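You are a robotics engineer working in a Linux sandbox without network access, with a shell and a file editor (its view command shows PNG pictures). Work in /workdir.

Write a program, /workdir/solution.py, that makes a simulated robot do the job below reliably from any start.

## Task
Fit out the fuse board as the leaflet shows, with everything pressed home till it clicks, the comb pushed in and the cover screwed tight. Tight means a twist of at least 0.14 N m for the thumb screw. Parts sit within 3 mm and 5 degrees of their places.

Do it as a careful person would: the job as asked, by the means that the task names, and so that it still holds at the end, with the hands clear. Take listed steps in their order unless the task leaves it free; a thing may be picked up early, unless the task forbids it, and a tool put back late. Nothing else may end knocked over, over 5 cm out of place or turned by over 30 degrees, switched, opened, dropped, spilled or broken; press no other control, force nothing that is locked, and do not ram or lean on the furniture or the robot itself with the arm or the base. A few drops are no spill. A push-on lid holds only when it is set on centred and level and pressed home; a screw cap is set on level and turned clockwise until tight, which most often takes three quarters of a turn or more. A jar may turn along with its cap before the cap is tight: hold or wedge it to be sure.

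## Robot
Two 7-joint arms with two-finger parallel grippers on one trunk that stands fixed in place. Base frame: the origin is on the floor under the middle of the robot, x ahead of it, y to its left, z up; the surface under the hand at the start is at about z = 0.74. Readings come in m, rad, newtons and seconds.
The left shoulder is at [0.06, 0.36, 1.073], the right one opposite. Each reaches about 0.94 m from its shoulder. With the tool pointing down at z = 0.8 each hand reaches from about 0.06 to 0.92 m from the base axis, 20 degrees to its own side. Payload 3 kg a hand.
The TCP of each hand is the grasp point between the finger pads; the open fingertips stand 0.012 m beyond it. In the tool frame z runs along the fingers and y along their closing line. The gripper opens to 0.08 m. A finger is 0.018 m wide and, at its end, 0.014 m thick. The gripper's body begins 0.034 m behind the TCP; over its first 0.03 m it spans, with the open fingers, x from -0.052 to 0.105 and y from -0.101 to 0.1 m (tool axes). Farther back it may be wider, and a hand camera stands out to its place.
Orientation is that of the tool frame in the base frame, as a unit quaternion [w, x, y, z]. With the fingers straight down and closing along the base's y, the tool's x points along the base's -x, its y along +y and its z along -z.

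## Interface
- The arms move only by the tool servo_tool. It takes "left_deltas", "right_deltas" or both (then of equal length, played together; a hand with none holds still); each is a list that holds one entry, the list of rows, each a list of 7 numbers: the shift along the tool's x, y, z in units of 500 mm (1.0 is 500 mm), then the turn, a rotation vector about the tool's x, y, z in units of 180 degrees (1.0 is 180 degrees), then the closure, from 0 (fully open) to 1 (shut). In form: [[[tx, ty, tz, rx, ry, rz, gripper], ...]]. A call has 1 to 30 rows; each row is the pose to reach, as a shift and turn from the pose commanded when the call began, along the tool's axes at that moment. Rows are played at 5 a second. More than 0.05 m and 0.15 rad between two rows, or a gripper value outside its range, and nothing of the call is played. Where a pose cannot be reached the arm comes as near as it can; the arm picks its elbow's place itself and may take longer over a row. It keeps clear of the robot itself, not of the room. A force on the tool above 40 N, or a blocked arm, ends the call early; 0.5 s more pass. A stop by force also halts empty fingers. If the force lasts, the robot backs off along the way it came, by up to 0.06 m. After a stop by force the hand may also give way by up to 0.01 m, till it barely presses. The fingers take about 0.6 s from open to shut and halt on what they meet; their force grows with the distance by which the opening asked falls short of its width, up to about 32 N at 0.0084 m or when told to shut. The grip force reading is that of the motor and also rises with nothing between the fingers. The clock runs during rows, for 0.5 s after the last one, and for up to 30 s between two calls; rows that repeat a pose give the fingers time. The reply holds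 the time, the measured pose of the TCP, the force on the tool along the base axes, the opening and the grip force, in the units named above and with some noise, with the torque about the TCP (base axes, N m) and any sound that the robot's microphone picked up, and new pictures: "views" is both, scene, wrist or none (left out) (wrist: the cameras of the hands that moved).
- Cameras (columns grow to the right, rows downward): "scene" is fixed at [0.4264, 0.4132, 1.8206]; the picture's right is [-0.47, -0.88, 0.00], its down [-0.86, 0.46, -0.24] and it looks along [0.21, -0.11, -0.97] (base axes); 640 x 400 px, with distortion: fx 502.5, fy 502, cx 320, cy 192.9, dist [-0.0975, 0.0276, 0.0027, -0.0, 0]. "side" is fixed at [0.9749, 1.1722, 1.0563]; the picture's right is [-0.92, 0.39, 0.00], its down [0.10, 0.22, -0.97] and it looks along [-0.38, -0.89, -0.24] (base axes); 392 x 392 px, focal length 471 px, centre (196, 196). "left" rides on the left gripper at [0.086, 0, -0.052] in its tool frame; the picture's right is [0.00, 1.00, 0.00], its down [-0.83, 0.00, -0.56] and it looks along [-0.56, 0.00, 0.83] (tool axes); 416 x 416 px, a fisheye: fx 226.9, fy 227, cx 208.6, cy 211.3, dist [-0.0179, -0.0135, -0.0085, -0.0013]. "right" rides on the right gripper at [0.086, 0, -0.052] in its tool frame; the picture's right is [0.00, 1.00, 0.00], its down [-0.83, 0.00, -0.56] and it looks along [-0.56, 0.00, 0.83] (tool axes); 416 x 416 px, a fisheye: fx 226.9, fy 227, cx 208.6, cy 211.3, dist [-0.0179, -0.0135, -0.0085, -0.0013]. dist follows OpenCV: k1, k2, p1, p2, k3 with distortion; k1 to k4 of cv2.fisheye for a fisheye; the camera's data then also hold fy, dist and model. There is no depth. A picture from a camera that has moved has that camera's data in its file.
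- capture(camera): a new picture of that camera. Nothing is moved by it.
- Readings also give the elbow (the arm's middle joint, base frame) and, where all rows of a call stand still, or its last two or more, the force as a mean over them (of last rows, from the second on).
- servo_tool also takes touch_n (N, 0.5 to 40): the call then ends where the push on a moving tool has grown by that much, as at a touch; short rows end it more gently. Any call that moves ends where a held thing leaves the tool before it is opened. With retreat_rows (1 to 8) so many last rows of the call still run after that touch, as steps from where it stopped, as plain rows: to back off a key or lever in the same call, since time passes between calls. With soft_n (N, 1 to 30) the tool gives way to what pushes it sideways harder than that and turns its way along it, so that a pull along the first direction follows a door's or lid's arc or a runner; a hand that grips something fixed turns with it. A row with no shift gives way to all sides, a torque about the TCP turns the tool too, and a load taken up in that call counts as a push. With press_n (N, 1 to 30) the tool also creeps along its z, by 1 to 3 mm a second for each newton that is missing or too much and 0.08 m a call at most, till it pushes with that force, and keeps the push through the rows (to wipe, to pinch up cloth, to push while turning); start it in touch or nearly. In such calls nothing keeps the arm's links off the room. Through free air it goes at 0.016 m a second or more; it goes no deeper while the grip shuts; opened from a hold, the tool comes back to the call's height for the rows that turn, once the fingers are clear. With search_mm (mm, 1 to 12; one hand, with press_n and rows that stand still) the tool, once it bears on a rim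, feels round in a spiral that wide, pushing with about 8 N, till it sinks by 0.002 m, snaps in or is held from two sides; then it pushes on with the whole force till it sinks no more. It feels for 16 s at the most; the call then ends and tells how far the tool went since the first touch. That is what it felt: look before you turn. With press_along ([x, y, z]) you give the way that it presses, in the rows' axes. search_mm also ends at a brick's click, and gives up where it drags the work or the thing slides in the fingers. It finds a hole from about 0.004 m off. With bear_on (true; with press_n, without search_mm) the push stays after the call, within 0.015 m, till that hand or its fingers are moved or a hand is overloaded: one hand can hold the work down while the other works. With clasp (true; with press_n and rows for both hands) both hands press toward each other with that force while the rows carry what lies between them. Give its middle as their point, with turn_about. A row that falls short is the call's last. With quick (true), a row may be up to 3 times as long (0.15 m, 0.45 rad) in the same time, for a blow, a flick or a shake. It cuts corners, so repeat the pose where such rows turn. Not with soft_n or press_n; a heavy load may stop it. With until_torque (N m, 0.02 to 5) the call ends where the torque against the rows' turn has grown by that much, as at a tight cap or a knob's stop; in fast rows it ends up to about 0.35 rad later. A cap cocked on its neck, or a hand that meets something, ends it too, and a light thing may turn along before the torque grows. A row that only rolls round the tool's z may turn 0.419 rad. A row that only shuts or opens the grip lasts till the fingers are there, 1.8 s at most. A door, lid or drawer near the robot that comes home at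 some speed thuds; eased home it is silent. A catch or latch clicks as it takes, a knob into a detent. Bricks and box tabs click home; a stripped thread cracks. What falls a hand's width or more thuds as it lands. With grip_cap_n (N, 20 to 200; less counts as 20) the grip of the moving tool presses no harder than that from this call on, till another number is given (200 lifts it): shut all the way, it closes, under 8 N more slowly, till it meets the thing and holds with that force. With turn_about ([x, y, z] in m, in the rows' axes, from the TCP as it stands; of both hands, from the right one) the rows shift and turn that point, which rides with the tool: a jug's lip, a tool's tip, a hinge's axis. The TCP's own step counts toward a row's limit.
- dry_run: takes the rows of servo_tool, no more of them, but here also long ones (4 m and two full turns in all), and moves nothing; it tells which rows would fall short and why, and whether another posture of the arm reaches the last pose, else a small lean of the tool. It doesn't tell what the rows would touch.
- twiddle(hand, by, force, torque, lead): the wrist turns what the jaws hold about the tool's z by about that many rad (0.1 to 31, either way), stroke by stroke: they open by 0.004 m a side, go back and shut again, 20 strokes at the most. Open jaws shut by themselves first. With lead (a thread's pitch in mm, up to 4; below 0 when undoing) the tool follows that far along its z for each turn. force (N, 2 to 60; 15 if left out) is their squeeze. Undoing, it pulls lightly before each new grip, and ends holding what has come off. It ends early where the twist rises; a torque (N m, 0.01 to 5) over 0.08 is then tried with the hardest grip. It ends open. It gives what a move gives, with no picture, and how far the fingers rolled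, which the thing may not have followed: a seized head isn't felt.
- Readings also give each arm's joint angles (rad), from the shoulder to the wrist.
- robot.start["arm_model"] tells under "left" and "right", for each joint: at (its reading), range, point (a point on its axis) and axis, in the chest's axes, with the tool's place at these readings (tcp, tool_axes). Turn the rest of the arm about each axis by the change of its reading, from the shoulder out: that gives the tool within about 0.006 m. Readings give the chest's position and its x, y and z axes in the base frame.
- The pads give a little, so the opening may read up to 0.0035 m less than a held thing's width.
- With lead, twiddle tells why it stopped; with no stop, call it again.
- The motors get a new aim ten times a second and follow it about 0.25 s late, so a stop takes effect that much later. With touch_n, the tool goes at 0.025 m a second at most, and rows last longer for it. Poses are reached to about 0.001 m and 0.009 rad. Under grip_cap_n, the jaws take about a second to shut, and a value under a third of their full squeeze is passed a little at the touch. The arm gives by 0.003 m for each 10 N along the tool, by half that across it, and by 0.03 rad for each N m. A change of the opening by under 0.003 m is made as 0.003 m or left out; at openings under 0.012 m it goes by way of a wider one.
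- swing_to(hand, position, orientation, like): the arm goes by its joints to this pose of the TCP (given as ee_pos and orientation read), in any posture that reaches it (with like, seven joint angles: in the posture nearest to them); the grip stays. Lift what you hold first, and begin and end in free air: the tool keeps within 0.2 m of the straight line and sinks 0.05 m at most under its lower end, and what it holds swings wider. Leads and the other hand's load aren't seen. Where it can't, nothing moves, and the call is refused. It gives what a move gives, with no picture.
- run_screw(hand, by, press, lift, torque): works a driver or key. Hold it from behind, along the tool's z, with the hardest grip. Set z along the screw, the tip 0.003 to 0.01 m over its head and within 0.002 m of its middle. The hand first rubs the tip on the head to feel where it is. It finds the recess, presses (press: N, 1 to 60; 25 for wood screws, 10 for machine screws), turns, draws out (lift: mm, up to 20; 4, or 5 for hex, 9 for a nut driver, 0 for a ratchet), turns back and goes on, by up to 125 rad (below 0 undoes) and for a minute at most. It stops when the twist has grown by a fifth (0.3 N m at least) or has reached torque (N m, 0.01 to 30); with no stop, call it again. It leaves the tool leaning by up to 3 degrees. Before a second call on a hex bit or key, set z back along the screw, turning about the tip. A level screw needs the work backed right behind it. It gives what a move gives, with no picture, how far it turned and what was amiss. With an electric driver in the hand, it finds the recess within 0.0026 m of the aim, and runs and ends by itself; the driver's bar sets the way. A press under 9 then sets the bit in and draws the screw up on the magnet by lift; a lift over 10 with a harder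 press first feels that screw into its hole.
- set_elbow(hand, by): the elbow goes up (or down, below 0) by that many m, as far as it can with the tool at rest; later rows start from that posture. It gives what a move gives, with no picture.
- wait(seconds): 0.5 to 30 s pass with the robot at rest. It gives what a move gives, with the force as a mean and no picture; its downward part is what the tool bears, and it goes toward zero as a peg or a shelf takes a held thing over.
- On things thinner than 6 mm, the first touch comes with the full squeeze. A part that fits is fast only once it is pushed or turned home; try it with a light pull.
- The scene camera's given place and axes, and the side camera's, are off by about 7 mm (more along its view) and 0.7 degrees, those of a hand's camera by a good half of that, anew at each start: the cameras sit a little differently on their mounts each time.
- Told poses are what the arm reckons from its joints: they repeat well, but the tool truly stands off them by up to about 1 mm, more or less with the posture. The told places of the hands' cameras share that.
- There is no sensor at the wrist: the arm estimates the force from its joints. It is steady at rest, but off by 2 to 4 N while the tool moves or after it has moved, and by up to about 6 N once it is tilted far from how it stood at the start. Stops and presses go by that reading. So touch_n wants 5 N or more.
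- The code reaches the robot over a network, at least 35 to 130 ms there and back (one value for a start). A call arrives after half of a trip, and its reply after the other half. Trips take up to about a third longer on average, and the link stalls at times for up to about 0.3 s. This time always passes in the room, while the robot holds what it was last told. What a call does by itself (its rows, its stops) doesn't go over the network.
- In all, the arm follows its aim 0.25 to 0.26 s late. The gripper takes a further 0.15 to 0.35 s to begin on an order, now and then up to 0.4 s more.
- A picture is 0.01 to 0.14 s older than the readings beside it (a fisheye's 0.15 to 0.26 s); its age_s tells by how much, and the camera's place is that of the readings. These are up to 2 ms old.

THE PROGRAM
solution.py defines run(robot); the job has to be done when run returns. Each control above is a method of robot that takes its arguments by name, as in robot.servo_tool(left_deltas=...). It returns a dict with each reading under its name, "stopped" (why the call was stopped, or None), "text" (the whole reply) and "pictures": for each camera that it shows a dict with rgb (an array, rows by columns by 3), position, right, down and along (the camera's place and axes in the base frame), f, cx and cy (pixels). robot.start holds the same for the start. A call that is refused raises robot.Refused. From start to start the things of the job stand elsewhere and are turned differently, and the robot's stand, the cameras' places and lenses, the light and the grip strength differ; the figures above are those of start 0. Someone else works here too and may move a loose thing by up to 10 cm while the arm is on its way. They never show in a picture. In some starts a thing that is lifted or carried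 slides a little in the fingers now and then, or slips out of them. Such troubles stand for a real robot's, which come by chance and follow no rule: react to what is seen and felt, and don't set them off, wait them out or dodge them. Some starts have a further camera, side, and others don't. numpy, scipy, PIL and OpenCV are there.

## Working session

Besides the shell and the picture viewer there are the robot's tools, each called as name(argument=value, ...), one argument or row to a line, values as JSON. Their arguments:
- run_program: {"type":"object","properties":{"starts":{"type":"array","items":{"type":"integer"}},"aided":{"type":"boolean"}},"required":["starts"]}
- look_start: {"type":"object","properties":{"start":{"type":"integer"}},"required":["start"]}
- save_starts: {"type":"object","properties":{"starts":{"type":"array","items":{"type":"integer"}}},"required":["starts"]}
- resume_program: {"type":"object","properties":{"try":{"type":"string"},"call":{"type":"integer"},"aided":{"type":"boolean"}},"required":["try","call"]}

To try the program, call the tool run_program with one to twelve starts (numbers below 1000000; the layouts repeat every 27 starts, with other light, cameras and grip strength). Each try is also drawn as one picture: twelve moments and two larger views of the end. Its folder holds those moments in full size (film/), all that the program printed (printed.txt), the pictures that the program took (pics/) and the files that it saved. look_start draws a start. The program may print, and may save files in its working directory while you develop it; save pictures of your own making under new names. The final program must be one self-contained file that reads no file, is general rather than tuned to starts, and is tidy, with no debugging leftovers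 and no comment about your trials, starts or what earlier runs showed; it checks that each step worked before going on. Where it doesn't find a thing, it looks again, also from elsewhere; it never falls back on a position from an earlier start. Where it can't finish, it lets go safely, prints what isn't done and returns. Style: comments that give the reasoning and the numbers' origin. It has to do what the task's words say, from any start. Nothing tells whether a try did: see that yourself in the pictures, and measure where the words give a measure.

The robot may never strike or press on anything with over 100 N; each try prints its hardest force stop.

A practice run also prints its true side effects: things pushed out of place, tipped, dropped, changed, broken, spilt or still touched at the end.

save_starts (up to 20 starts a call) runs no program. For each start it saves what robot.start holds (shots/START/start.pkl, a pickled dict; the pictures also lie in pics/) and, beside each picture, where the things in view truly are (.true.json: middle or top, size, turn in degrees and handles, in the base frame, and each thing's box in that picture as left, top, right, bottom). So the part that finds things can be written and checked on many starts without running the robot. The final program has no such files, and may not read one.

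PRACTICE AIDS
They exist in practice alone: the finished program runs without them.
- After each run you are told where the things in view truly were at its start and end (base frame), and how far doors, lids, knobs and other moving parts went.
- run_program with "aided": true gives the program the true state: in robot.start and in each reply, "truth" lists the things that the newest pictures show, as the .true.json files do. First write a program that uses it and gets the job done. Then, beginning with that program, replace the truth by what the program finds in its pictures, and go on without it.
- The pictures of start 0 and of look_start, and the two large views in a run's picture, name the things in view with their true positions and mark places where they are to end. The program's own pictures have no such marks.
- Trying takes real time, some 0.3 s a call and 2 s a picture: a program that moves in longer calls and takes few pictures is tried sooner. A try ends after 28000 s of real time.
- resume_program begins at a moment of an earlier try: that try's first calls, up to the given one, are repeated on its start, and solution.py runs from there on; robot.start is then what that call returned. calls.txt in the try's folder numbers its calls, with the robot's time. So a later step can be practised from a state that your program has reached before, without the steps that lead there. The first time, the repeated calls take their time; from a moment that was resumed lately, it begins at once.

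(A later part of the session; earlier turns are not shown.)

```bash
cd /workdir; cat src/30_parts.py src/40_camera.py
```

```text
# --------------------------------------------------------------------------------------
# The kit. Sizes are in millimetres and come from fitting these solids to close pictures.
# Each part's origin is the middle of its foot. The box has x along its rail, y to its back.
# --------------------------------------------------------------------------------------

PITCH = 17.8  # of the ways on the rail
CORNERS = [(-118, 83), (118, -83), (118, 83), (-118, -83)]  # screw posts, crosswise
RACK_HOLES = (-63, -21, 21, 63)
SIDES = (-1, 1)


def way(number):
    return (number - 6.5) * PITCH


def box_shape():
    solids = [block((-130, 130), (-95, 95), (0, 4), "case"),
              block((-130, 130), (-95, -92), (0, 33.5), "case"),
              block((-130, 130), (92, 95), (0, 8.5), "case"),
              block((-22.3, 22.3), (92, 95), (0, 33.5), "case"),
              block((-107.4, 107.4), (-17.7, 17.7), (1, 11.3), "steel")]
    for side, colour in zip(SIDES, ("blue", "green")):
        solids += [block((side * 130, side * 127), (-95, 95), (0, 33.5), "case"),
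                   block((side * 77.7, side * 130), (92, 95), (0, 33.5), "case"),
                   block((side * 107.4, side * 112), (-15, 15), (0.1, 23.2), "case")]
        for end in SIDES:
            x = side * 52
            solids += [block(span(x, 92.8), (66 + end * 10.1, 66 + end * 6), (1, 7), colour),
                       block((x + end * 46.4, x + end * 42.5), span(66, 20.2), (1, 7), colour)]
    for x, y in CORNERS:
        solids += [block(span(x, 16.4), span(y, 16.4), (0.1, 54), "case"),
                   disc(x, y, 7.1, (1, 62), "case"), disc(x, y, 3.2, inlay(62), "brass", 8)]
    solids += [block(span(way(k), 9.8), span(0, 4.7), inlay(11.3), "black") for k in range(1, 13)]
    solids += [block(span(x, 4.2), (-78, -43.3), (1, 25.4), "case") for x in (-35.7, 53.4)]
    return Shape(solids, 4)


def breaker_shape(colour, ways):
    width = ways * PITCH - 0.35
    toggle = [(-14.6, 67.4), (0.8, 67.4), (-9.9, 75.3), (-16.7, 75.3)]
    solids = [block(span(0, width), (-41, 41), (5.5, 49.3), "white"),
              block(span(0, width), (-22.4, 22.4), (49.3, 67.4), "white"),
              prism(toggle, 0, *span(0, width - 4.5), colour),
              block(span(0, width - 2.3), (14.3, 20.2), inlay(67.4), colour)]
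    for end in SIDES:
        solids.append(block(span(0, width), (end * 17.9, end * 41), (0, 5.5), "white"))
        for x in (np.arange(ways) - (ways - 1) / 2) * PITCH:
            solids += [disc(x, end * 32, 2.7, inlay(49.3), "grey", 8),
                       block(span(x, 9), (end * 40.5, end * 41.01), (24.6, 31.2), "grey")]
    return Shape(solids, 2.5, colour)


def bar_shape(colour):
    return Shape([block(span(0, 85), span(0, 12), (0, 15), colour),
                  block(span(0, 80.3), span(0, 8.2), (1, 22.5), "brass")], 2, colour)


def plate_shape():
    return Shape([block(span(0, 55), span(0, 5), (0, 25.5), "black")]
                 + [block(span(0, 64), (s * 1.85, s * 5.5), (0, 25.5), "black") for s in SIDES], 2)


def comb_shape():
    return Shape([block(span(0, 123.5), (-10.1, -2.4), (0, 16), "orange")]
                 + [block(span(k * PITCH, 3.6), (-9, 9.5), (6.7, 9.3), "copper") for k in range(-3, 4)], 2)


def plug_shape():
    return Shape([block(span(0, 17.1), span(0, 44.5), (0, 17), "white"),
                  block(span(0, 17.1), span(0, 51.6), (5, 7), "white")], 1.5)


def cover_shape():
    solids = []
    for s in SIDES:
        solids += [block((-130, 130), (s * 22.6, s * 95), (28, 31), "white"),
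                   block((s * 107.2, s * 130), (-95, 95), (28, 31), "white"),
                   block((s * 127, s * 130), (-95, 95), (0, 31), "white"),
                   block((-130, 130), (s * 92, s * 95), (0, 31), "white"),
                   block((s * 113, s * 124.7), (-21, 21), (31, 47), "white")]
    solids += [disc(x, y, 2.6, inlay(31), "black", 8) for x, y in CORNERS]
    return Shape(solids + [block(span(0, 213.6), (35.3, 52.5), inlay(31), "black")], 4)


def screw_shape():
    return Shape([disc(0, 0, 2, (0, 21), "steel", 8), disc(0, 0, 9.8, (20, 31.2), "black", 16)], 1.5)


def rack_shape(screws=()):
    """The block that the screws stand in. It is nearly the bench's colour: their knobs show it."""
    knobs = [disc(x, 0, 9.8, (25.2, 36.4), "black") for x in screws]
    return Shape([block(span(0, 164), span(0, 44), (0, 20.6), "block")] + knobs, mark="black" if knobs else None)


def leaflet_shape():
    """A board of 424 x 300 mm that leans back by 28 degrees, with the room for its prop."""
    back, top = 300 * np.sin(28 * DEG), 300 * np.cos(28 * DEG)
    return Shape([prism([(0, 0), (4, 0), (back + 4, top), (back, top + 2)], 0, -212, 212, "white")], 8)


@functools.lru_cache(maxsize=None)
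def hand_shape(opening, with_camera=True):
    """The gripper in its tool frame: the task's figures, and the other camera's view of it."""
    solids = [block((-32, 32), (-102, 102), (-126, -34), "white"),
              block((-53, -30), (-18, 18), (-86, -40), "black"),
              block((30, 106), (-18, 18), (-96, -44), "black") if with_camera else
              block((30, 70), (-18, 18), (-96, -60), "black"),
              disc(0, 0, 48, (-260, -100), "white")]
    half = opening / 2
    for side in SIDES:
        finger = [(half, -36), (half + 26.5, -36), (half + 26.5, -20), (half + 14.5, 12), (half, 12)]
        outline = [(side * y, z) for y, z in finger][::side]
        solids.append(prism(outline, 0, -9.2, 9.2, "black"))
    return Shape(solids, 3)


# --------------------------------------------------------------------------------------
# The hand camera.
# --------------------------------------------------------------------------------------

def tint(rgb):
    """Warmth, greenness and brightness, as logarithms: shading changes only the last."""
    red, green, blue = np.moveaxis(np.log(rgb + 10), -1, 0)
    return np.stack([red - blue, green - (red + blue) / 2, (red + green + blue) / 3], -1)


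class Camera:
    """The fisheye lens, and what is learnt about the camera's seat and its colour cast."""

    def __init__(self, picture):
        self.focal = np.array([picture["f"], picture["fy"]])
        self.centre = np.array([picture["cx"], picture["cy"]])
        self.size = picture["rgb"].shape[0]
        # The lens law as a table; it is only trusted out to 62 degrees from the axis.
        self.angles = np.linspace(0, 62 * DEG, 400)
        self.radii = self.angles * (1 + sum(k * self.angles ** (2 * i + 2)
                                            for i, k in enumerate(picture["dist"])))
        self.error = np.eye(4)
        self.gain = np.ones(3, np.float32)
        # Searching is done on a coarse grid of every second pixel.
        self.coarse = self.size // 2
        self.grid = np.dstack(np.meshgrid(*[np.arange(self.coarse) * 2.0] * 2)).reshape(-1, 2)
        self.grid_rays = self.rays(self.grid)

    def pixels(self, points):
        """Pixels of points in the camera's frame; far outside the picture for unseen ones."""
        sideways = np.hypot(points[..., 0], points[..., 1]) + 1e-12
        radius = np.interp(np.arctan2(sideways, points[..., 2]), self.angles, self.radii, right=9)
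        return self.centre + self.focal * points[..., :2] * (radius / sideways)[..., None]

    def rays(self, pixels):
        flat = (pixels - self.centre) / self.focal
        radius = np.hypot(flat[..., :1], flat[..., 1:]) + 1e-12
        angle = np.interp(radius, self.radii, self.angles)
        return np.concatenate([flat / radius * np.sin(angle), np.cos(angle)], -1)


class View:
    """One picture of the hand camera. `body` is what moves with it, as (shape, pose)."""

    def __init__(self, camera, picture, body):
        self.camera, self.body = camera, body
        self.mask = self.mask_pose = None
        self.rgb = np.asarray(picture["rgb"], np.float32)
        u, _, v = np.linalg.svd(np.transpose([picture["right"], picture["down"], picture["along"]]))
        self.told = pose(picture["position"], u @ v)

    @property
    def pose(self):
        return self.told @ self.camera.error

    def smooth(self):
        """The picture at the coarse grid's pixels, with less grain."""
        return cv2.GaussianBlur(self.rgb, (0, 0), 0.7)[::2, ::2].reshape(-1, 3)

    def match(self):
        """For each paint and coarse pixel: 1 if no paint fits it better, down to 0."""
        colour = tint(self.smooth * self.camera.gain)
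        # A pixel that is washed out has lost its colour: it is white, whatever the gain.
        colour[self.smooth.min(1) > 235] = tint(RGB[PAINT["white"]])
        misfit = np.square((colour - tint(RGB)[:, None]) / SPREAD[:, None]).sum(2)
        cost = 3 * np.log1p(misfit / 6) + 0.3 * np.log(SPREAD / SPREAD[0]).sum(1)[:, None]
        # A colour that is far from every paint, like the floor's, fits none.
        return np.exp(np.minimum(cost.min(0), 2.2) - cost)

    def edginess(self):
        """For each coarse pixel: 1 on a clear edge, 0 on an even surface."""
        level = cv2.GaussianBlur(np.log(self.rgb + 10), (0, 0), 0.8)
        slope = np.hypot(cv2.Sobel(level, -1, 1, 0), cv2.Sobel(level, -1, 0, 1)).mean(2) / 8
        return cv2.dilate(np.clip((slope - 0.015) / 0.04, 0, 1), np.ones((3, 3)))[::2, ::2].ravel()

    def sight(self):
        """How far each pixel sees before it meets the hand; 0 outside the lens's circle."""
        camera = self.camera
        if not np.array_equal(self.mask_pose, self.pose):
            body = [(shape, inverse(self.pose) @ T) for shape, T in self.body]
            depth = cast(body, np.zeros(3), camera.grid_rays)[0]
            depth[np.linalg.norm(camera.grid - camera.centre, axis=1) > 0.535 * camera.size] = 0
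            depth = depth.reshape(camera.coarse, -1).astype(np.float32).repeat(2, 0).repeat(2, 1)
            self.mask, self.mask_pose = np.pad(cv2.erode(depth, np.ones((5, 5)))[3:-3, 3:-3], 3), self.pose
        return self.mask

    def find(self, points):
        """Pixels and distances of points in the camera's frame, and which ones are in sight."""
        pixels = self.camera.pixels(points)
        whole = np.clip(pixels + 0.5, 0, self.camera.size - 1).astype(int)
        distance = np.linalg.norm(points, axis=-1)
        return pixels, distance, self.sight()[whole[..., 1], whole[..., 0]] > distance


def sample(image, pixels):
    flat = pixels.reshape(len(pixels), -1, 2).astype(np.float32)
    return cv2.remap(image, flat, None, cv2.INTER_LINEAR).reshape(*pixels.shape[:-1], -1)


# --------------------------------------------------------------------------------------
# Fitting a shape's edges to pictures.
# --------------------------------------------------------------------------------------

class Edges:
    """The edge points of a shape that one picture should show, with their expected contrast."""

    def __init__(self, view, shape, T, others):
        self.view = view
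        to_camera = inverse(view.pose)
        points = apply(to_camera @ T, shape.points)
        pixels, distance, seen = view.find(points)
        step = shape.along @ (to_camera @ T)[:3, :3].T * distance[:, None] * 1e-3
        along = view.camera.pixels(points + step) - pixels
        # Edges that point at the camera have no usable direction in the picture.
        keep = np.flatnonzero(seen & (np.linalg.norm(along, axis=1) > 0.3e-3 * view.camera.focal[0]))
        along = unit(along[keep])
        across = along[:, ::-1] * (1, -1)
        rays = view.camera.rays(pixels[keep] + across * np.array([0, -0.7, 0.7])[:, None, None])
        things = [(s, to_camera @ X) for s, X in [(shape, T), *others]]
        depth, paint, _ = (a.reshape(3, -1) for a in cast(things, np.zeros(3), rays.reshape(-1, 3)))
        shown = depth[0] > distance[keep] - 0.5 * MM
        paint = np.where(paint == NOTHING, PAINT["wood"], paint)[:, shown]
        self.points = shape.points[keep[shown]]
        self.along, self.across = along[shown], across[shown]
        # Shading changes brightness by a third or so, hence only more than that is expected.
        contrast = LOG_RGB[paint[2]] - LOG_RGB[paint[1]]
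        contrast -= np.clip(contrast.mean(1, keepdims=True), -0.3, 0.3)
        self.signed = np.linalg.norm(contrast, axis=1) > 0.12
        self.contrast = unit(contrast)

    def measure(self, T, reach):
        """Per point: the offset in pixels to the picture's edge, that edge's weight, and how
        the offset changes with a shift of the point in the base frame."""
        view = self.view
        camera_pose = view.pose
        points = apply(inverse(camera_pose) @ T, self.points)
        pixels = view.camera.pixels(points)
        steps = np.arange(-reach - 1, reach + 1.01, 0.5)
        strip = (pixels[:, None, None] + steps[:, None, None] * self.across[:, None, None]
                 + np.array([-1.2, 0, 1.2])[:, None] * self.along[:, None, None])
        profile = sample(view.rgb, strip).mean(2)
        slope = (profile[:, 2:] - profile[:, :-2]) / (0.85 * profile.mean(1, keepdims=True) + 25)
        response = np.where(self.signed[:, None], np.einsum("nsc,nc->ns", slope, self.contrast),
                            0.6 * np.linalg.norm(slope, axis=2))
        before, middle, after = response[:, :-2], response[:, 1:-1], response[:, 2:]
        peaks = np.where((middle >= before) & (middle > after), middle, 0)
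        steps = steps[2:-2]
        best = np.arange(len(peaks)), (peaks * np.exp(-(steps / reach) ** 2)).argmax(1)
        bend = 2 * middle[best] - before[best] - after[best] + 1e-9
        offset = steps[best[1]] + 0.25 * np.clip((after[best] - before[best]) / bend, -1, 1)
        weight = np.clip((peaks[best] - 0.02) / 0.1, 0, 1)
        moved = view.camera.pixels(points[:, None] + 1e-5 * camera_pose[:3, :3]) - pixels[:, None]
        return offset, weight, np.einsum("nkc,nc->nk", moved, self.across) / 1e-5


def twist_rows(points, gradient, frame):
    """Change of each offset with a small shift and turn of the points in the given frame."""
    gradient = gradient @ frame[:3, :3]
    return np.c_[gradient, np.cross(apply(inverse(frame), points), gradient)]


def robust(offset, weight, reach):
    """Weights for least squares: edges are good to about 0.8 px, and stray ones fade out."""
    return weight / (1 + (offset / (0.3 * reach)) ** 2) / 0.8 ** 2


# How far a pose may move in a fit (x, y, z in m, then turns in rad).
LYING = (0.02, 0.02, 1e-5, 1e-5, 1e-5, 0.3)
LOOSE = (0.02, 0.02, 0.02, 0.3, 0.3, 0.3)


def fit(shape, T, views, others=(), slack=LYING, frame=None, reaches=(4, 3, 2, 1.5, 1.5)):
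    """The pose near T that lays the shape's edges on those of the pictures.

    `slack` holds in `frame`: the base's axes at the shape's middle, unless one is given.
    """
    frame = pose(apply(T, shape.middle)) if frame is None else frame
    prior = np.diag(1 / np.square(slack))
    start, change = T, np.zeros(6)
    for round_, reach in enumerate(reaches):
        if round_ % 2 == 0:
            edges = [e for e in (Edges(v, shape, T, others) for v in views) if len(e.points)]
        normal, pull = prior.copy(), -prior @ change
        for e in edges:
            offset, weight, gradient = e.measure(T, reach)
            rows = twist_rows(apply(T, e.points), gradient, frame)
            weight = robust(offset, weight, reach)
            normal += rows.T @ (rows * weight[:, None])
            pull += rows.T @ (weight * offset)
        change += np.linalg.solve(normal, pull)
        T = frame @ pose(change[:3], change[3:]) @ inverse(frame) @ start
    return T


def calibrate(camera, shape, T, views, others=()):
    """Finds the camera's true seat together with the pose of a level thing seen from all sides."""
    # The task gives the seat's error as about 4 mm and 0.4 degrees.
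    prior = np.diag(1 / np.square([0.02, 0.02, 1e-5, 1e-5, 1e-5, 0.1] + [0.004] * 3 + [0.007] * 3))
    for reach in (8, 8, 6, 4, 3, 2, 2, 1.5, 1.5):
        frame = pose(T[:3, 3])
        normal = prior.copy()
        pull = -prior @ np.r_[np.zeros(6), camera.error[:3, 3], turn_of(camera.error)]
        for view in views:
            e = Edges(view, shape, T, others)
            if len(e.points):
                offset, weight, gradient = e.measure(T, reach)
                points = apply(T, e.points)
                rows = np.c_[twist_rows(points, gradient, frame), -twist_rows(points, gradient, view.pose)]
                weight = robust(offset, weight, reach)
                normal += rows.T @ (rows * weight[:, None])
                pull += rows.T @ (weight * offset)
        change = np.linalg.solve(normal, pull)
        T = frame @ pose(change[:3], change[3:6]) @ inverse(frame) @ T
        camera.error = camera.error @ pose(change[6:9], change[9:])
    return T
```

```bash
cd /workdir; cat src/50_search.py src/60_arm.py
```

```text
# --------------------------------------------------------------------------------------
# Finding things. A pose is good when it explains pixels that the known things do not.
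# --------------------------------------------------------------------------------------

EDGE = len(PAINTS)  # an edge in the picture is treated like one more paint
FACES = [spin(), spin(x=np.pi), spin(x=np.pi / 2), spin(x=-np.pi / 2), spin(y=np.pi / 2), spin(y=-np.pi / 2)]


def slants(count=90):
    """Turns that bring evenly spread sides of a thing to the top (a Fibonacci spiral)."""
    return [spin(y=np.arccos(1 - 2 * (k + 0.5) / count)) @ spin(z=2.39996 * k) for k in range(count)]


def balance(camera, views):
    """Sets the camera's gains so that the bench's wood, the warmest third of the room, looks usual."""
    rgb = np.concatenate([v.smooth[v.sight()[::2, ::2].ravel() > 1][::3] for v in views])
    colour = tint(rgb)
    lit = colour[:, 2] > np.percentile(colour[:, 2], 25)
    warm = lit & (colour[:, 0] > np.percentile(colour[lit, 0], 65))
    for _ in range(4):
        warm = (abs(colour - np.median(colour[warm], 0)) < (0.08, 0.04, 0.5)).all(1)
    # From high up the hand shades the bench less, and the wood looks a tenth brighter.
    camera.gain = 1.1 * RGB[PAINT["wood"]] / np.median(rgb[warm], 0)


class Layer:
    """One view on the coarse grid, with what the known things should look like in it."""

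    def __init__(self, view):
        self.view, self.pose = view, view.pose
        self.eye = self.pose[:3, 3]
        self.rays = view.camera.grid_rays @ self.pose[:3, :3].T
        self.match = view.match()
        self.edges = view.edginess()
        self.sight = view.sight()[::2, ::2].ravel()
        self.depth = (self.eye[2] - BENCH + 4 * MM) / np.maximum(-self.rays[:, 2], 1e-3)
        self.explained = self.match[PAINT["wood"]].copy()

    def explain(self, shape, T):
        depth, paint, _ = cast([(shape, T)], self.eye, self.rays)
        near = np.flatnonzero(depth < self.depth)
        self.depth[near], self.explained[near] = depth[near], self.match[paint[near], near]
        # The thing's own edges are no sign of another thing.
        index, distance = self.lookup(apply(T, shape.points))
        known = np.zeros((self.view.camera.coarse,) * 2, np.uint8)
        known.flat[index[distance < self.depth[index] + 6 * MM]] = 1
        self.edges = self.edges * (1 - 0.8 * cv2.dilate(known, np.ones((3, 3))).ravel())

    def lookup(self, points):
        """The coarse pixel of each point, and its distance: endless where it is out of sight."""
        camera = self.view.camera
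        local = apply(inverse(self.pose).astype(np.float32), points)
        pixels = np.clip(camera.pixels(local) / 2 + 0.5, 0, camera.coarse - 1).astype(np.int32)
        index = pixels[..., 1] * camera.coarse + pixels[..., 0]
        distance = np.sqrt(np.einsum("...k,...k", local, local))
        return index, np.where(distance < self.sight[index], distance, np.inf)

    def news(self, paint):
        """How much better this paint explains each pixel than the known things do."""
        return self.edges if paint == EDGE else self.match[paint] - 0.7 * self.explained


class Bench:
    """A map of the bench top around the box: where the pictures show wood at its height."""

    STEP, SIZE = 10 * MM, 120

    def __init__(self, search, box):
        size = self.SIZE, self.SIZE
        self.low = box[:2, 3] - self.STEP * self.SIZE / 2
        cells = np.indices(size).reshape(2, -1).T * self.STEP + self.low
        self.points = np.c_[cells, np.full(len(cells), BENCH)]
        wood, bright_wood, seen = np.zeros((3, len(cells)))
        for layer in search.layers:
            index, distance = layer.lookup(self.points)
            shows = distance < np.minimum(layer.depth[index], 0.8)
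            # Parts of the floor have the wood's hue, but only half its brightness.
            bright = (tint(layer.view.smooth[index] * layer.view.camera.gain)[:, 2] - 4.2) / 0.3
            wood += shows * layer.match[PAINT["wood"], index]
            bright_wood += shows * layer.match[PAINT["wood"], index] * bright.clip(0, 1)
            seen += shows
        wood, bright_wood, seen = (a.reshape(size) for a in (wood, bright_wood, seen))
        slopes = np.stack(np.gradient(bright_wood / (seen + 1e-9)), -1) * ndimage.binary_erosion(seen)[..., None]

        def edge(bearing):
            """The line across this bearing where the wood ends most clearly: for how many cells, and how far off."""
            outward = spin(z=bearing * DEG)[:2, 0]
            lines = np.rint((cells - box[:2, 3]) @ outward / self.STEP).astype(int).clip(0)
            drops = np.convolve(np.bincount(lines, -slopes.reshape(-1, 2) @ outward), (0.5, 1, 0.5), "same")
            drops[:15] = 0  # nearer than the box's corners
            return (drops.max(), drops.argmax() * self.STEP) if drops.max() > 15 else (0, 1)

        # The top is a rectangle; a side that shows no edge runs on out of reach.
        edges = np.array([edge(bearing) for bearing in range(360)]).reshape(4, 90, 2)
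        yaw = edges[..., 0].sum(0).argmax()
        ahead, behind = edges[:, yaw, 1].reshape(2, 2)
        self.frame = shift(*box[:3, 3]) @ spin(z=yaw * DEG) @ shift(*(ahead - behind) / 2)
        self.halves = (ahead + behind) / 2
        # What the known things hide is bare once they are gone. Closing takes out splashes of paint.
        bare = ndimage.binary_closing(wood >= 0.55 * seen, iterations=2)
        self.room = np.minimum(ndimage.distance_transform_edt(bare).ravel() * self.STEP, self.margin(self.points))

    def margin(self, points):
        """How far inside the bench's edge each point is."""
        offsets = (points[..., :2] - self.frame[:2, 3]) @ self.frame[:2, :2]
        return (self.halves - abs(offsets)).min(-1)


class Search:
    """Looks for things in a set of pictures, given the (shape, pose) of those already known."""

    def __init__(self, views, known=()):
        self.layers = [Layer(view) for view in views]
        self.known = []
        for shape, T in known:
            self.explain(shape, T)

    def explain(self, shape, T):
        self.known.append((shape, T))
        for layer in self.layers:
            layer.explain(shape, T)

    def nearest(self, shape, T, count=5):
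        """The layers that show most of this shape from closest by."""
        points = apply(T, shape.skin[0][:30])
        nearness = np.array([np.mean(1 / layer.lookup(points)[1]) for layer in self.layers])
        return [self.layers[i] for i in np.argsort(-nearness)[:count] if nearness[i] > 0.7]

    def shows(self, shape, T):
        """Whether at least two of the pictures have a good part of this shape in plain view."""
        points = apply(T, shape.skin[0][:100])
        lookups = [(layer, *layer.lookup(points)) for layer in self.layers]
        return sum(np.mean(distance < np.minimum(layer.depth[index], 0.45)) > 0.6
                   for layer, index, distance in lookups) > 1

    def set_region(self, middle, reach, height, step):
        """Lays a grid of voxels over a square of the bench, and notes where each one shows."""
        self.low, self.step = np.array([*(middle[:2] - reach), BENCH]), step
        self.counts = np.ceil(np.array([2 * reach, 2 * reach, height]) / step).astype(int)
        voxels = np.indices(self.counts[::-1], np.float32).reshape(3, -1)[::-1].T * np.float32(step) + np.float32(self.low)
        self.shown = []
        for layer in self.layers:
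            # Slice by slice, and in short numbers, to spare the memory.
            index, distance = map(np.concatenate, zip(*map(layer.lookup, np.split(voxels, self.counts[2]))))
            seen = distance < 0.65
            self.shown.append((seen, index[seen].astype(np.uint16), distance[seen].astype(np.float16)))

    def volumes(self, paints):
        """Per paint, the news at each voxel: the mean over the views, near ones counting more."""
        sums = np.zeros((len(paints), self.counts.prod()), np.float32)
        total = np.full(self.counts.prod(), 0.5, np.float32)
        for layer, (seen, index, distance) in zip(self.layers, self.shown):
            seen, index, distance = np.flatnonzero(seen), index.astype(int), distance.astype(np.float32)
            weight = (distance < np.float32(layer.depth + self.step)[index]) / distance
            total[seen] += weight
            for row, paint in zip(sums, paints):
                row[seen] += weight * layer.news(paint)[index]
        return dict(zip(paints, (sums / total).reshape(-1, *self.counts[::-1])))

    def template(self, shape, slant):
        """(paint, weight of each point, points about the shape's middle) for a slanted shape."""
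        points, paints, facing = shape.skin
        shows = facing @ slant[2, :3] > -0.5
        shares = np.bincount(paints[shows]) / shows.sum()
        weights = np.sqrt(shares) * (shares > 0.01)
        groups = [(p, weights[p] / weights.sum(), points[shows & (paints == p)][:int(15 + 50 * shares[p])])
                  for p in np.flatnonzero(weights)]
        # Without air around it, a shape would fit anywhere inside a larger thing of its colour.
        around = shape.points + 2.5 * self.step * unit((shape.points - shape.middle))
        around = around[shape.distances(around).min(0) > self.step]
        groups += [(shares.argmax(), -0.6, around[::len(around) // 50 + 1]),
                   (EDGE, 0.4, shape.points[::len(shape.points) // 50 + 1])]
        return [(p, w / len(points), (points - shape.middle) @ slant[:3, :3].T) for p, w, points in groups]

    def guesses(self, shape, slants, levels, allowed, count, crowd):
        """The best few poses by the voxels' news, for all turns about the vertical."""
        step, found = self.step, []
        templates = [self.template(shape, slant) for slant in slants]
        volumes = self.volumes(sorted({group[0] for template in templates for group in template}))
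        pad = int(np.linalg.norm(shape.high - shape.middle) / step) + 3
        nx, ny, nz = self.counts
        tallest = max(np.ptp(shape.corners @ slant[2, :3]) for slant in slants)
        more = max(0, int(tallest / step) + 4 + levels - nz)
        padded = {p: np.pad(v, ((0, more), (pad, pad), (pad, pad))) for p, v in volumes.items()}
        xs, ys = np.meshgrid(*(self.low[k] + step * np.arange(self.counts[k]) for k in (0, 1)))
        forbidden = np.where(allowed(np.dstack([xs, ys])), 0, -9).astype(np.float32)
        turns = 18 if len(slants) > 10 else int(np.clip(4 * shape.radius / step, 24, 72))
        for slant, template in zip(slants, templates):
            height = -((shape.corners - shape.middle) @ slant[2, :3]).min()
            for yaw in np.arange(turns) * 2 * np.pi / turns:
                turn = spin(z=yaw)
                score = np.tile(forbidden, (levels, 1, 1))
                for paint, weight, points in template:
                    cells = np.rint((apply(turn, points) + height * UP) / step).astype(int) + (pad, pad, 0)
                    score += weight * sum(padded[paint][z:z + levels, y:y + ny, x:x + nx]
                                          for x, y, z in np.maximum(cells, 0).tolist())
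                for _ in range(4):
                    z, y, x = np.unravel_index(score.argmax(), score.shape)
                    middle = self.low + step * np.array([x, y, z]) + height * UP
                    found.append((score[z, y, x], shift(*middle) @ turn @ slant @ shift(*-shape.middle)))
                    score[:, max(y - pad // 2, 0):y + pad // 2 + 1, max(x - pad // 2, 0):x + pad // 2 + 1] = -9
        # No single place may take up all the guesses, and nothing hangs in the air.
        chosen, middles = [], np.zeros((0, 3))
        below = Relief(self.known if levels > 1 else [], step)
        for score, T in sorted(found, key=lambda f: -f[0]):
            middle = apply(T, shape.middle)
            neighbours = (np.linalg.norm(middles - middle, axis=1) < shape.radius).sum()
            if (len(chosen) < count and score > -4 and neighbours < count / crowd
                    and below.headroom(shape, T[:3, :3], T[None, :3, 3])[0] < 2.5 * step):
                chosen.append(T)
                middles = np.r_[middles, [middle]]
        return chosen

    def colour_gain(self, shape, T):
        """How much of its outline the shape explains anew, and whether its mark fits (0 to 1).

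        Small coloured patches tell the parts apart, so they count for more than their area.
        """
        gains, areas = np.zeros((2, len(PAINTS)))
        marked, marks, surroundings = 0.4 * 2, 2, [np.zeros(4)]
        main = np.bincount(shape.skin[1]).argmax()
        for layer in self.nearest(shape, T):
            depth, paint, _ = cast([(shape, T)], layer.eye, layer.rays)
            covered = np.flatnonzero(depth < layer.sight)
            shown = covered[depth[covered] < layer.depth[covered] + 2 * MM]
            match = layer.match[paint[shown], shown]
            weight = depth[shown]
            areas += np.bincount(paint[covered], depth[covered], len(PAINTS))
            gains += np.bincount(paint[shown], weight * (match - 0.7 * layer.explained[shown]), len(PAINTS))
            # A narrow strip of the mark's colour is blurred into its neighbours, and counts for little.
            inner = cv2.blur(np.float32(paint == shape.mark).reshape(layer.view.camera.coarse, -1), (3, 3)).ravel()[shown] ** 4
            marked, marks = marked + inner @ match, marks + inner.sum()
            outline = (depth < layer.sight).reshape(layer.view.camera.coarse, -1).astype(np.uint8)
            ring = (cv2.dilate(outline, np.ones((7, 7))) > cv2.dilate(outline, np.ones((3, 3)))).ravel()
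            ring = np.flatnonzero(ring & (layer.sight > 1))
            surroundings.append(np.maximum(layer.match[main, ring] - layer.explained[ring], 0))
        weights = np.sqrt(areas) + 1e-9
        gain = (gains / weights).sum() / weights.sum() - 0.7 * np.concatenate(surroundings).mean()
        return gain, min(1, marked / marks / 0.4)

    def edge_support(self, shape, T):
        """The share of the shape's visible edges that the pictures show within a pixel."""
        supported, count = 0, 5
        for layer in self.nearest(shape, T):
            edges = Edges(layer.view, shape, T, self.known)
            if len(edges.points):
                offset, weight, _ = edges.measure(T, 2)
                supported += (weight * np.exp(-offset ** 2)).sum()
                count += len(weight)
        return supported / count

    def refine(self, shape, T, slack, reaches=(6, 4, 3, 2, 1.5)):
        views = [layer.view for layer in self.nearest(shape, T)]
        return fit(shape, T, views, self.known, slack, reaches=reaches)

    def polish(self, shape, T, axes, frame=None):
        """Shifts and turns the shape in ever smaller steps for as long as its colours fit better.

        The axes (0 to 2 shift, 3 to 5 turn) are those of `frame`, as in `fit`.
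        """
        best = np.prod(self.colour_gain(shape, T))
        for size in shape.radius * np.array([0.16, 0.08, 0.04, 0.02]):
            for axis, sign in itertools.product(axes * 2, (-1, 1)):
                change = np.eye(6)[axis] * sign * size
                for _ in range(4):
                    pivot = shift(*apply(T, shape.middle)) if frame is None else frame
                    moved = pivot @ pose(change[:3], change[3:] / shape.radius) @ inverse(pivot) @ T
                    gain = np.prod(self.colour_gain(shape, moved))
                    if gain <= best:
                        break
                    best, T = gain, moved
        return T

    def merit(self, shape, T):
        gain, marked = self.colour_gain(shape, T)
        return (gain + self.edge_support(shape, T)) * marked

    def relocate(self, shape, T):
        """The merit and the pose of a shape that is expected within a few millimetres of T."""
        near = self.refine(shape, T, LYING)
        if self.edge_support(shape, near) < 0.5:
            far = self.refine(shape, T, LYING, (16, 12, 9, 6, 4, 3, 2, 1.5))
            near = max(near, far, key=lambda X: self.edge_support(shape, X))
        return self.merit(shape, near), near

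    def find(self, shape, slants, allowed, levels=1):
        """The merit and the pose of the best place for this shape.

        With one level it lies on the bench; with more, it may be anywhere up to that many voxels above.
        """
        guesses = self.guesses(shape, slants, levels, allowed, 40 * min(levels, 3), 4 if levels == 1 else 2)
        guesses.sort(key=lambda T: -np.prod(self.colour_gain(shape, T)))
        slack, axes = (LYING, [0, 1, 5]) if levels == 1 else (LOOSE, [0, 1, 2, 3, 4, 5])

        def judge(poses):
            fitted = [self.refine(shape, T, slack) for T in poses]
            return [(self.merit(shape, T), T) for T in fitted if allowed(apply(T, shape.middle))]

        count = 4 * min(levels, 3)
        found = [(-1, pose())] + judge(guesses[:count])
        if max(f[0] for f in found) < 1:
            # In doubt, the first guesses get a better fit, and the best one of each other place its chance.
            middles = np.array([apply(T, shape.middle) for T in guesses])
            elsewhere = [T for k, T in enumerate(guesses)
                         if k >= count and np.linalg.norm(middles[:k] - middles[k], axis=1).min() > shape.radius]
            found += judge([self.polish(shape, T, axes) for T in guesses[:2]] + elsewhere[:4])
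        return max(found, key=lambda f: f[0])


# --------------------------------------------------------------------------------------
# The arms.
# --------------------------------------------------------------------------------------

DOWN = spin(y=np.pi)  # the tool with its fingers straight down and its camera toward -x


class Setback(Exception):
    """A step did not go as planned. The job looks again and carries on from what it sees."""


class NoWay(Setback):
    """A pose cannot be reached, and the arm has not moved."""


class Arm:
    def __init__(self, robot, side):
        self.robot, self.side = robot, side
        model = robot.start["arm_model"][side]
        chest = pose(robot.start["chest position"], np.transpose(robot.start["chest axes"]))
        self.points = apply(chest, model["point"])
        self.axes = unit(np.array(model["axis"]) @ chest[:3, :3].T)
        self.zero = np.array(model["at"])
        self.limits = np.transpose(model["range"])
        self.zero_pose = chest @ pose(model["tcp"], np.transpose(model["tool_axes"]))
        self.closure = 0.0
        self.clicked = False  # a part has snapped in, and has not popped out again
        self.read(robot.start)

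    def read(self, reply):
        def reading(name):
            return np.array(reply[f"{self.side}_{name}"])

        self.pose = pose(reading("ee_pos"), Rotation.from_quat(np.roll(reading("orientation"), -1)).as_matrix())
        self.joints, self.opening, self.force = reading("joint angles"), float(reading("opening")), reading("force")
        for sound in re.findall("snap|pop", " ".join(re.findall("heard:.*", reply["text"]))):
            self.clicked = sound == "snap"
        return reply["stopped"]

    def forward(self, joints):
        """The tool's pose, and a point and the direction of each joint's axis."""
        T, points, axes = np.eye(4), [], []
        turns = Rotation.from_rotvec(self.axes * (joints - self.zero)[:, None]).as_matrix()
        for point, axis, turn in zip(self.points, self.axes, turns):
            points.append(apply(T, point))
            axes.append(T[:3, :3] @ axis)
            T = T @ pose(point - turn @ point, turn)
        return T @ self.zero_pose, np.array(points), np.array(axes)

    def posture(self, goal):
        """Joint angles for this pose with the elbow up, or None if a joint nears its limit."""
        reach = goal[:2, 3] - self.points[0, :2]
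        bearing = np.arctan2(reach[1], reach[0])
        sense = self.axes[0, 2]
        upright = Rotation.align_vectors([-UP], [goal[:3, 2]])[0].as_matrix() @ goal[:3, :3]
        middle = self.limits[:, 6].mean()
        roll = middle + wrap(sense * (bearing - heading(pose(turn=upright) @ DOWN)) - middle)
        joints = np.array([sense * bearing, 0.3, 0, 2.0, 0, 0.85, roll])
        for _ in range(25):
            T, points, axes = self.forward(joints)
            error = np.r_[goal[:3, 3] - T[:3, 3], 0.3 * turn_of(goal @ inverse(T))]
            if abs(error).max() < 0.3 * MM:
                inside = (joints > self.limits[0] + 0.08) & (joints < self.limits[1] - 0.08)
                # Below 0.55 rad the elbow is nearly stretched, and the arm loses its reach.
                return joints if inside.all() and joints[3] > 0.55 else None
            rates = np.c_[np.cross(axes, T[:3, 3] - points), 0.3 * axes].T * (1, 1, 0.3, 1, 1, 1, 1)
            step = rates.T @ np.linalg.solve(rates @ rates.T + 1e-4 * np.eye(6), error) * (1, 1, 0.3, 1, 1, 1, 1)
            joints = joints + step / max(1, abs(step).max() / 0.4)
        return None

    def play(self, poses, **options):
        """Sends poses as rows, and returns why they stopped early, if they did.

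        The rows count from the measured pose, which takes out any sag.
        """
        steps = [inverse(self.pose) @ T for T in poses]
        rows = [[*(D[:3, 3] / 0.5).tolist(), *(turn_of(D) / np.pi).tolist(), self.closure] for D in steps]
        stopped = self.read(self.robot.servo_tool(**{f"{self.side}_deltas": [rows]}, **options))
        if stopped and "left the tool" in stopped:
            self.grip(0)  # gives the fingers the time to show that they are empty
            raise Setback("the part has slipped out of the fingers")
        return stopped

    def follow(self, poses, stride=0.04, **options):
        """Goes through the poses in straight lines, `stride` a row. Returns why it stopped early."""
        rows, last = [], self.pose
        for T in poses:
            turn = turn_of(T @ inverse(last))
            count = int(max(np.linalg.norm(T[:3, 3] - last[:3, 3]) / stride, np.linalg.norm(turn) / 0.13)) + 1
            for share in np.arange(1, count + 1) / count:
                rows.append(pose(last[:3, 3] + share * (T[:3, 3] - last[:3, 3]), (spin(*turn * share) @ last)[:3, :3]))
            last = T
        # The last pose is repeated so that the arm is at rest for readings and pictures. Calls
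        # are kept to 20 rows: a row's turn, at most 0.13 rad each, cannot pass half a circle.
        rows.append(last)
        for first in range(0, len(rows), 20):
            stopped = self.play(rows[first:first + 20], **options)
            if stopped:
                return stopped
        return None

    def move(self, *poses, stride=0.04, **options):
        """A move through free air, which has to arrive."""
        stopped = self.follow(poses, stride, **options)
        distance, angle = apart(self.pose, poses[-1])
        if stopped or distance > 6 * MM or angle > 4 * DEG:
            raise Setback(stopped or f"the {self.side} arm fell short")

    def set_opening(self, opening):
        """The fingers go to this opening during the next move."""
        self.closure = float(np.clip(1 - opening / 0.08, 0, 1))

    def grip(self, opening):
        self.set_opening(opening)
        self.play([self.pose] * 2)

    def press(self, force):
        """Pushes down that hard, and gives way sideways so that the work is not dragged along."""
        self.play([self.pose] * 8, press_n=force, press_along=(-self.pose[2, :3]).tolist(), soft_n=2)
        self.ease()

    def feel_round(self, width):
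        """Feels for the opening that a part bears beside, in a spiral of that many millimetres."""
        self.play([self.pose] * 2, press_n=8, press_along=(-self.pose[2, :3]).tolist(), search_mm=width)
        self.ease()

    def wipe(self, step):
        """Makes a slow, level step while bearing on something with 6 N."""
        self.play([shift(*share * step) @ self.pose for share in np.linspace(-0.3, 1, 24).clip(0)],
                  press_n=6, press_along=(-self.pose[2, :3]).tolist())

    def ease(self):
        """Takes back a push to 4 N. The arm gives 0.3 mm a newton along the tool, and half that across."""
        give = 0.15 * MM * (1 + self.pose[2, 2] ** 2)
        self.play([shift(z=give * max(self.force[2] - 4, 0)) @ self.pose] * 2)

    def twiddle(self, by, torque, pitch):
        """Turns a knob. Returns how far, and whether it came to a stop at that torque."""
        reply = self.robot.twiddle(hand=self.side, by=by, torque=torque, lead=pitch)
        stopped = self.read(reply)
        self.set_opening(self.opening)
        return reply["fingers rolled"], "rose to the torque" in (stopped or "")

    def route(self, goal, joints):
        """Poses on the straight line to the goal, turned the way that the joints can follow."""
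        count = int(max(apart(self.pose, goal)[0] / 0.039, abs(joints - self.joints).max() / 0.11)) + 1
        return [pose(self.pose[:3, 3] + share * (goal[:3, 3] - self.pose[:3, 3]),
                     self.forward(self.joints + share * (joints - self.joints))[0][:3, :3])
                for share in np.arange(1, count) / count] + [goal]
```

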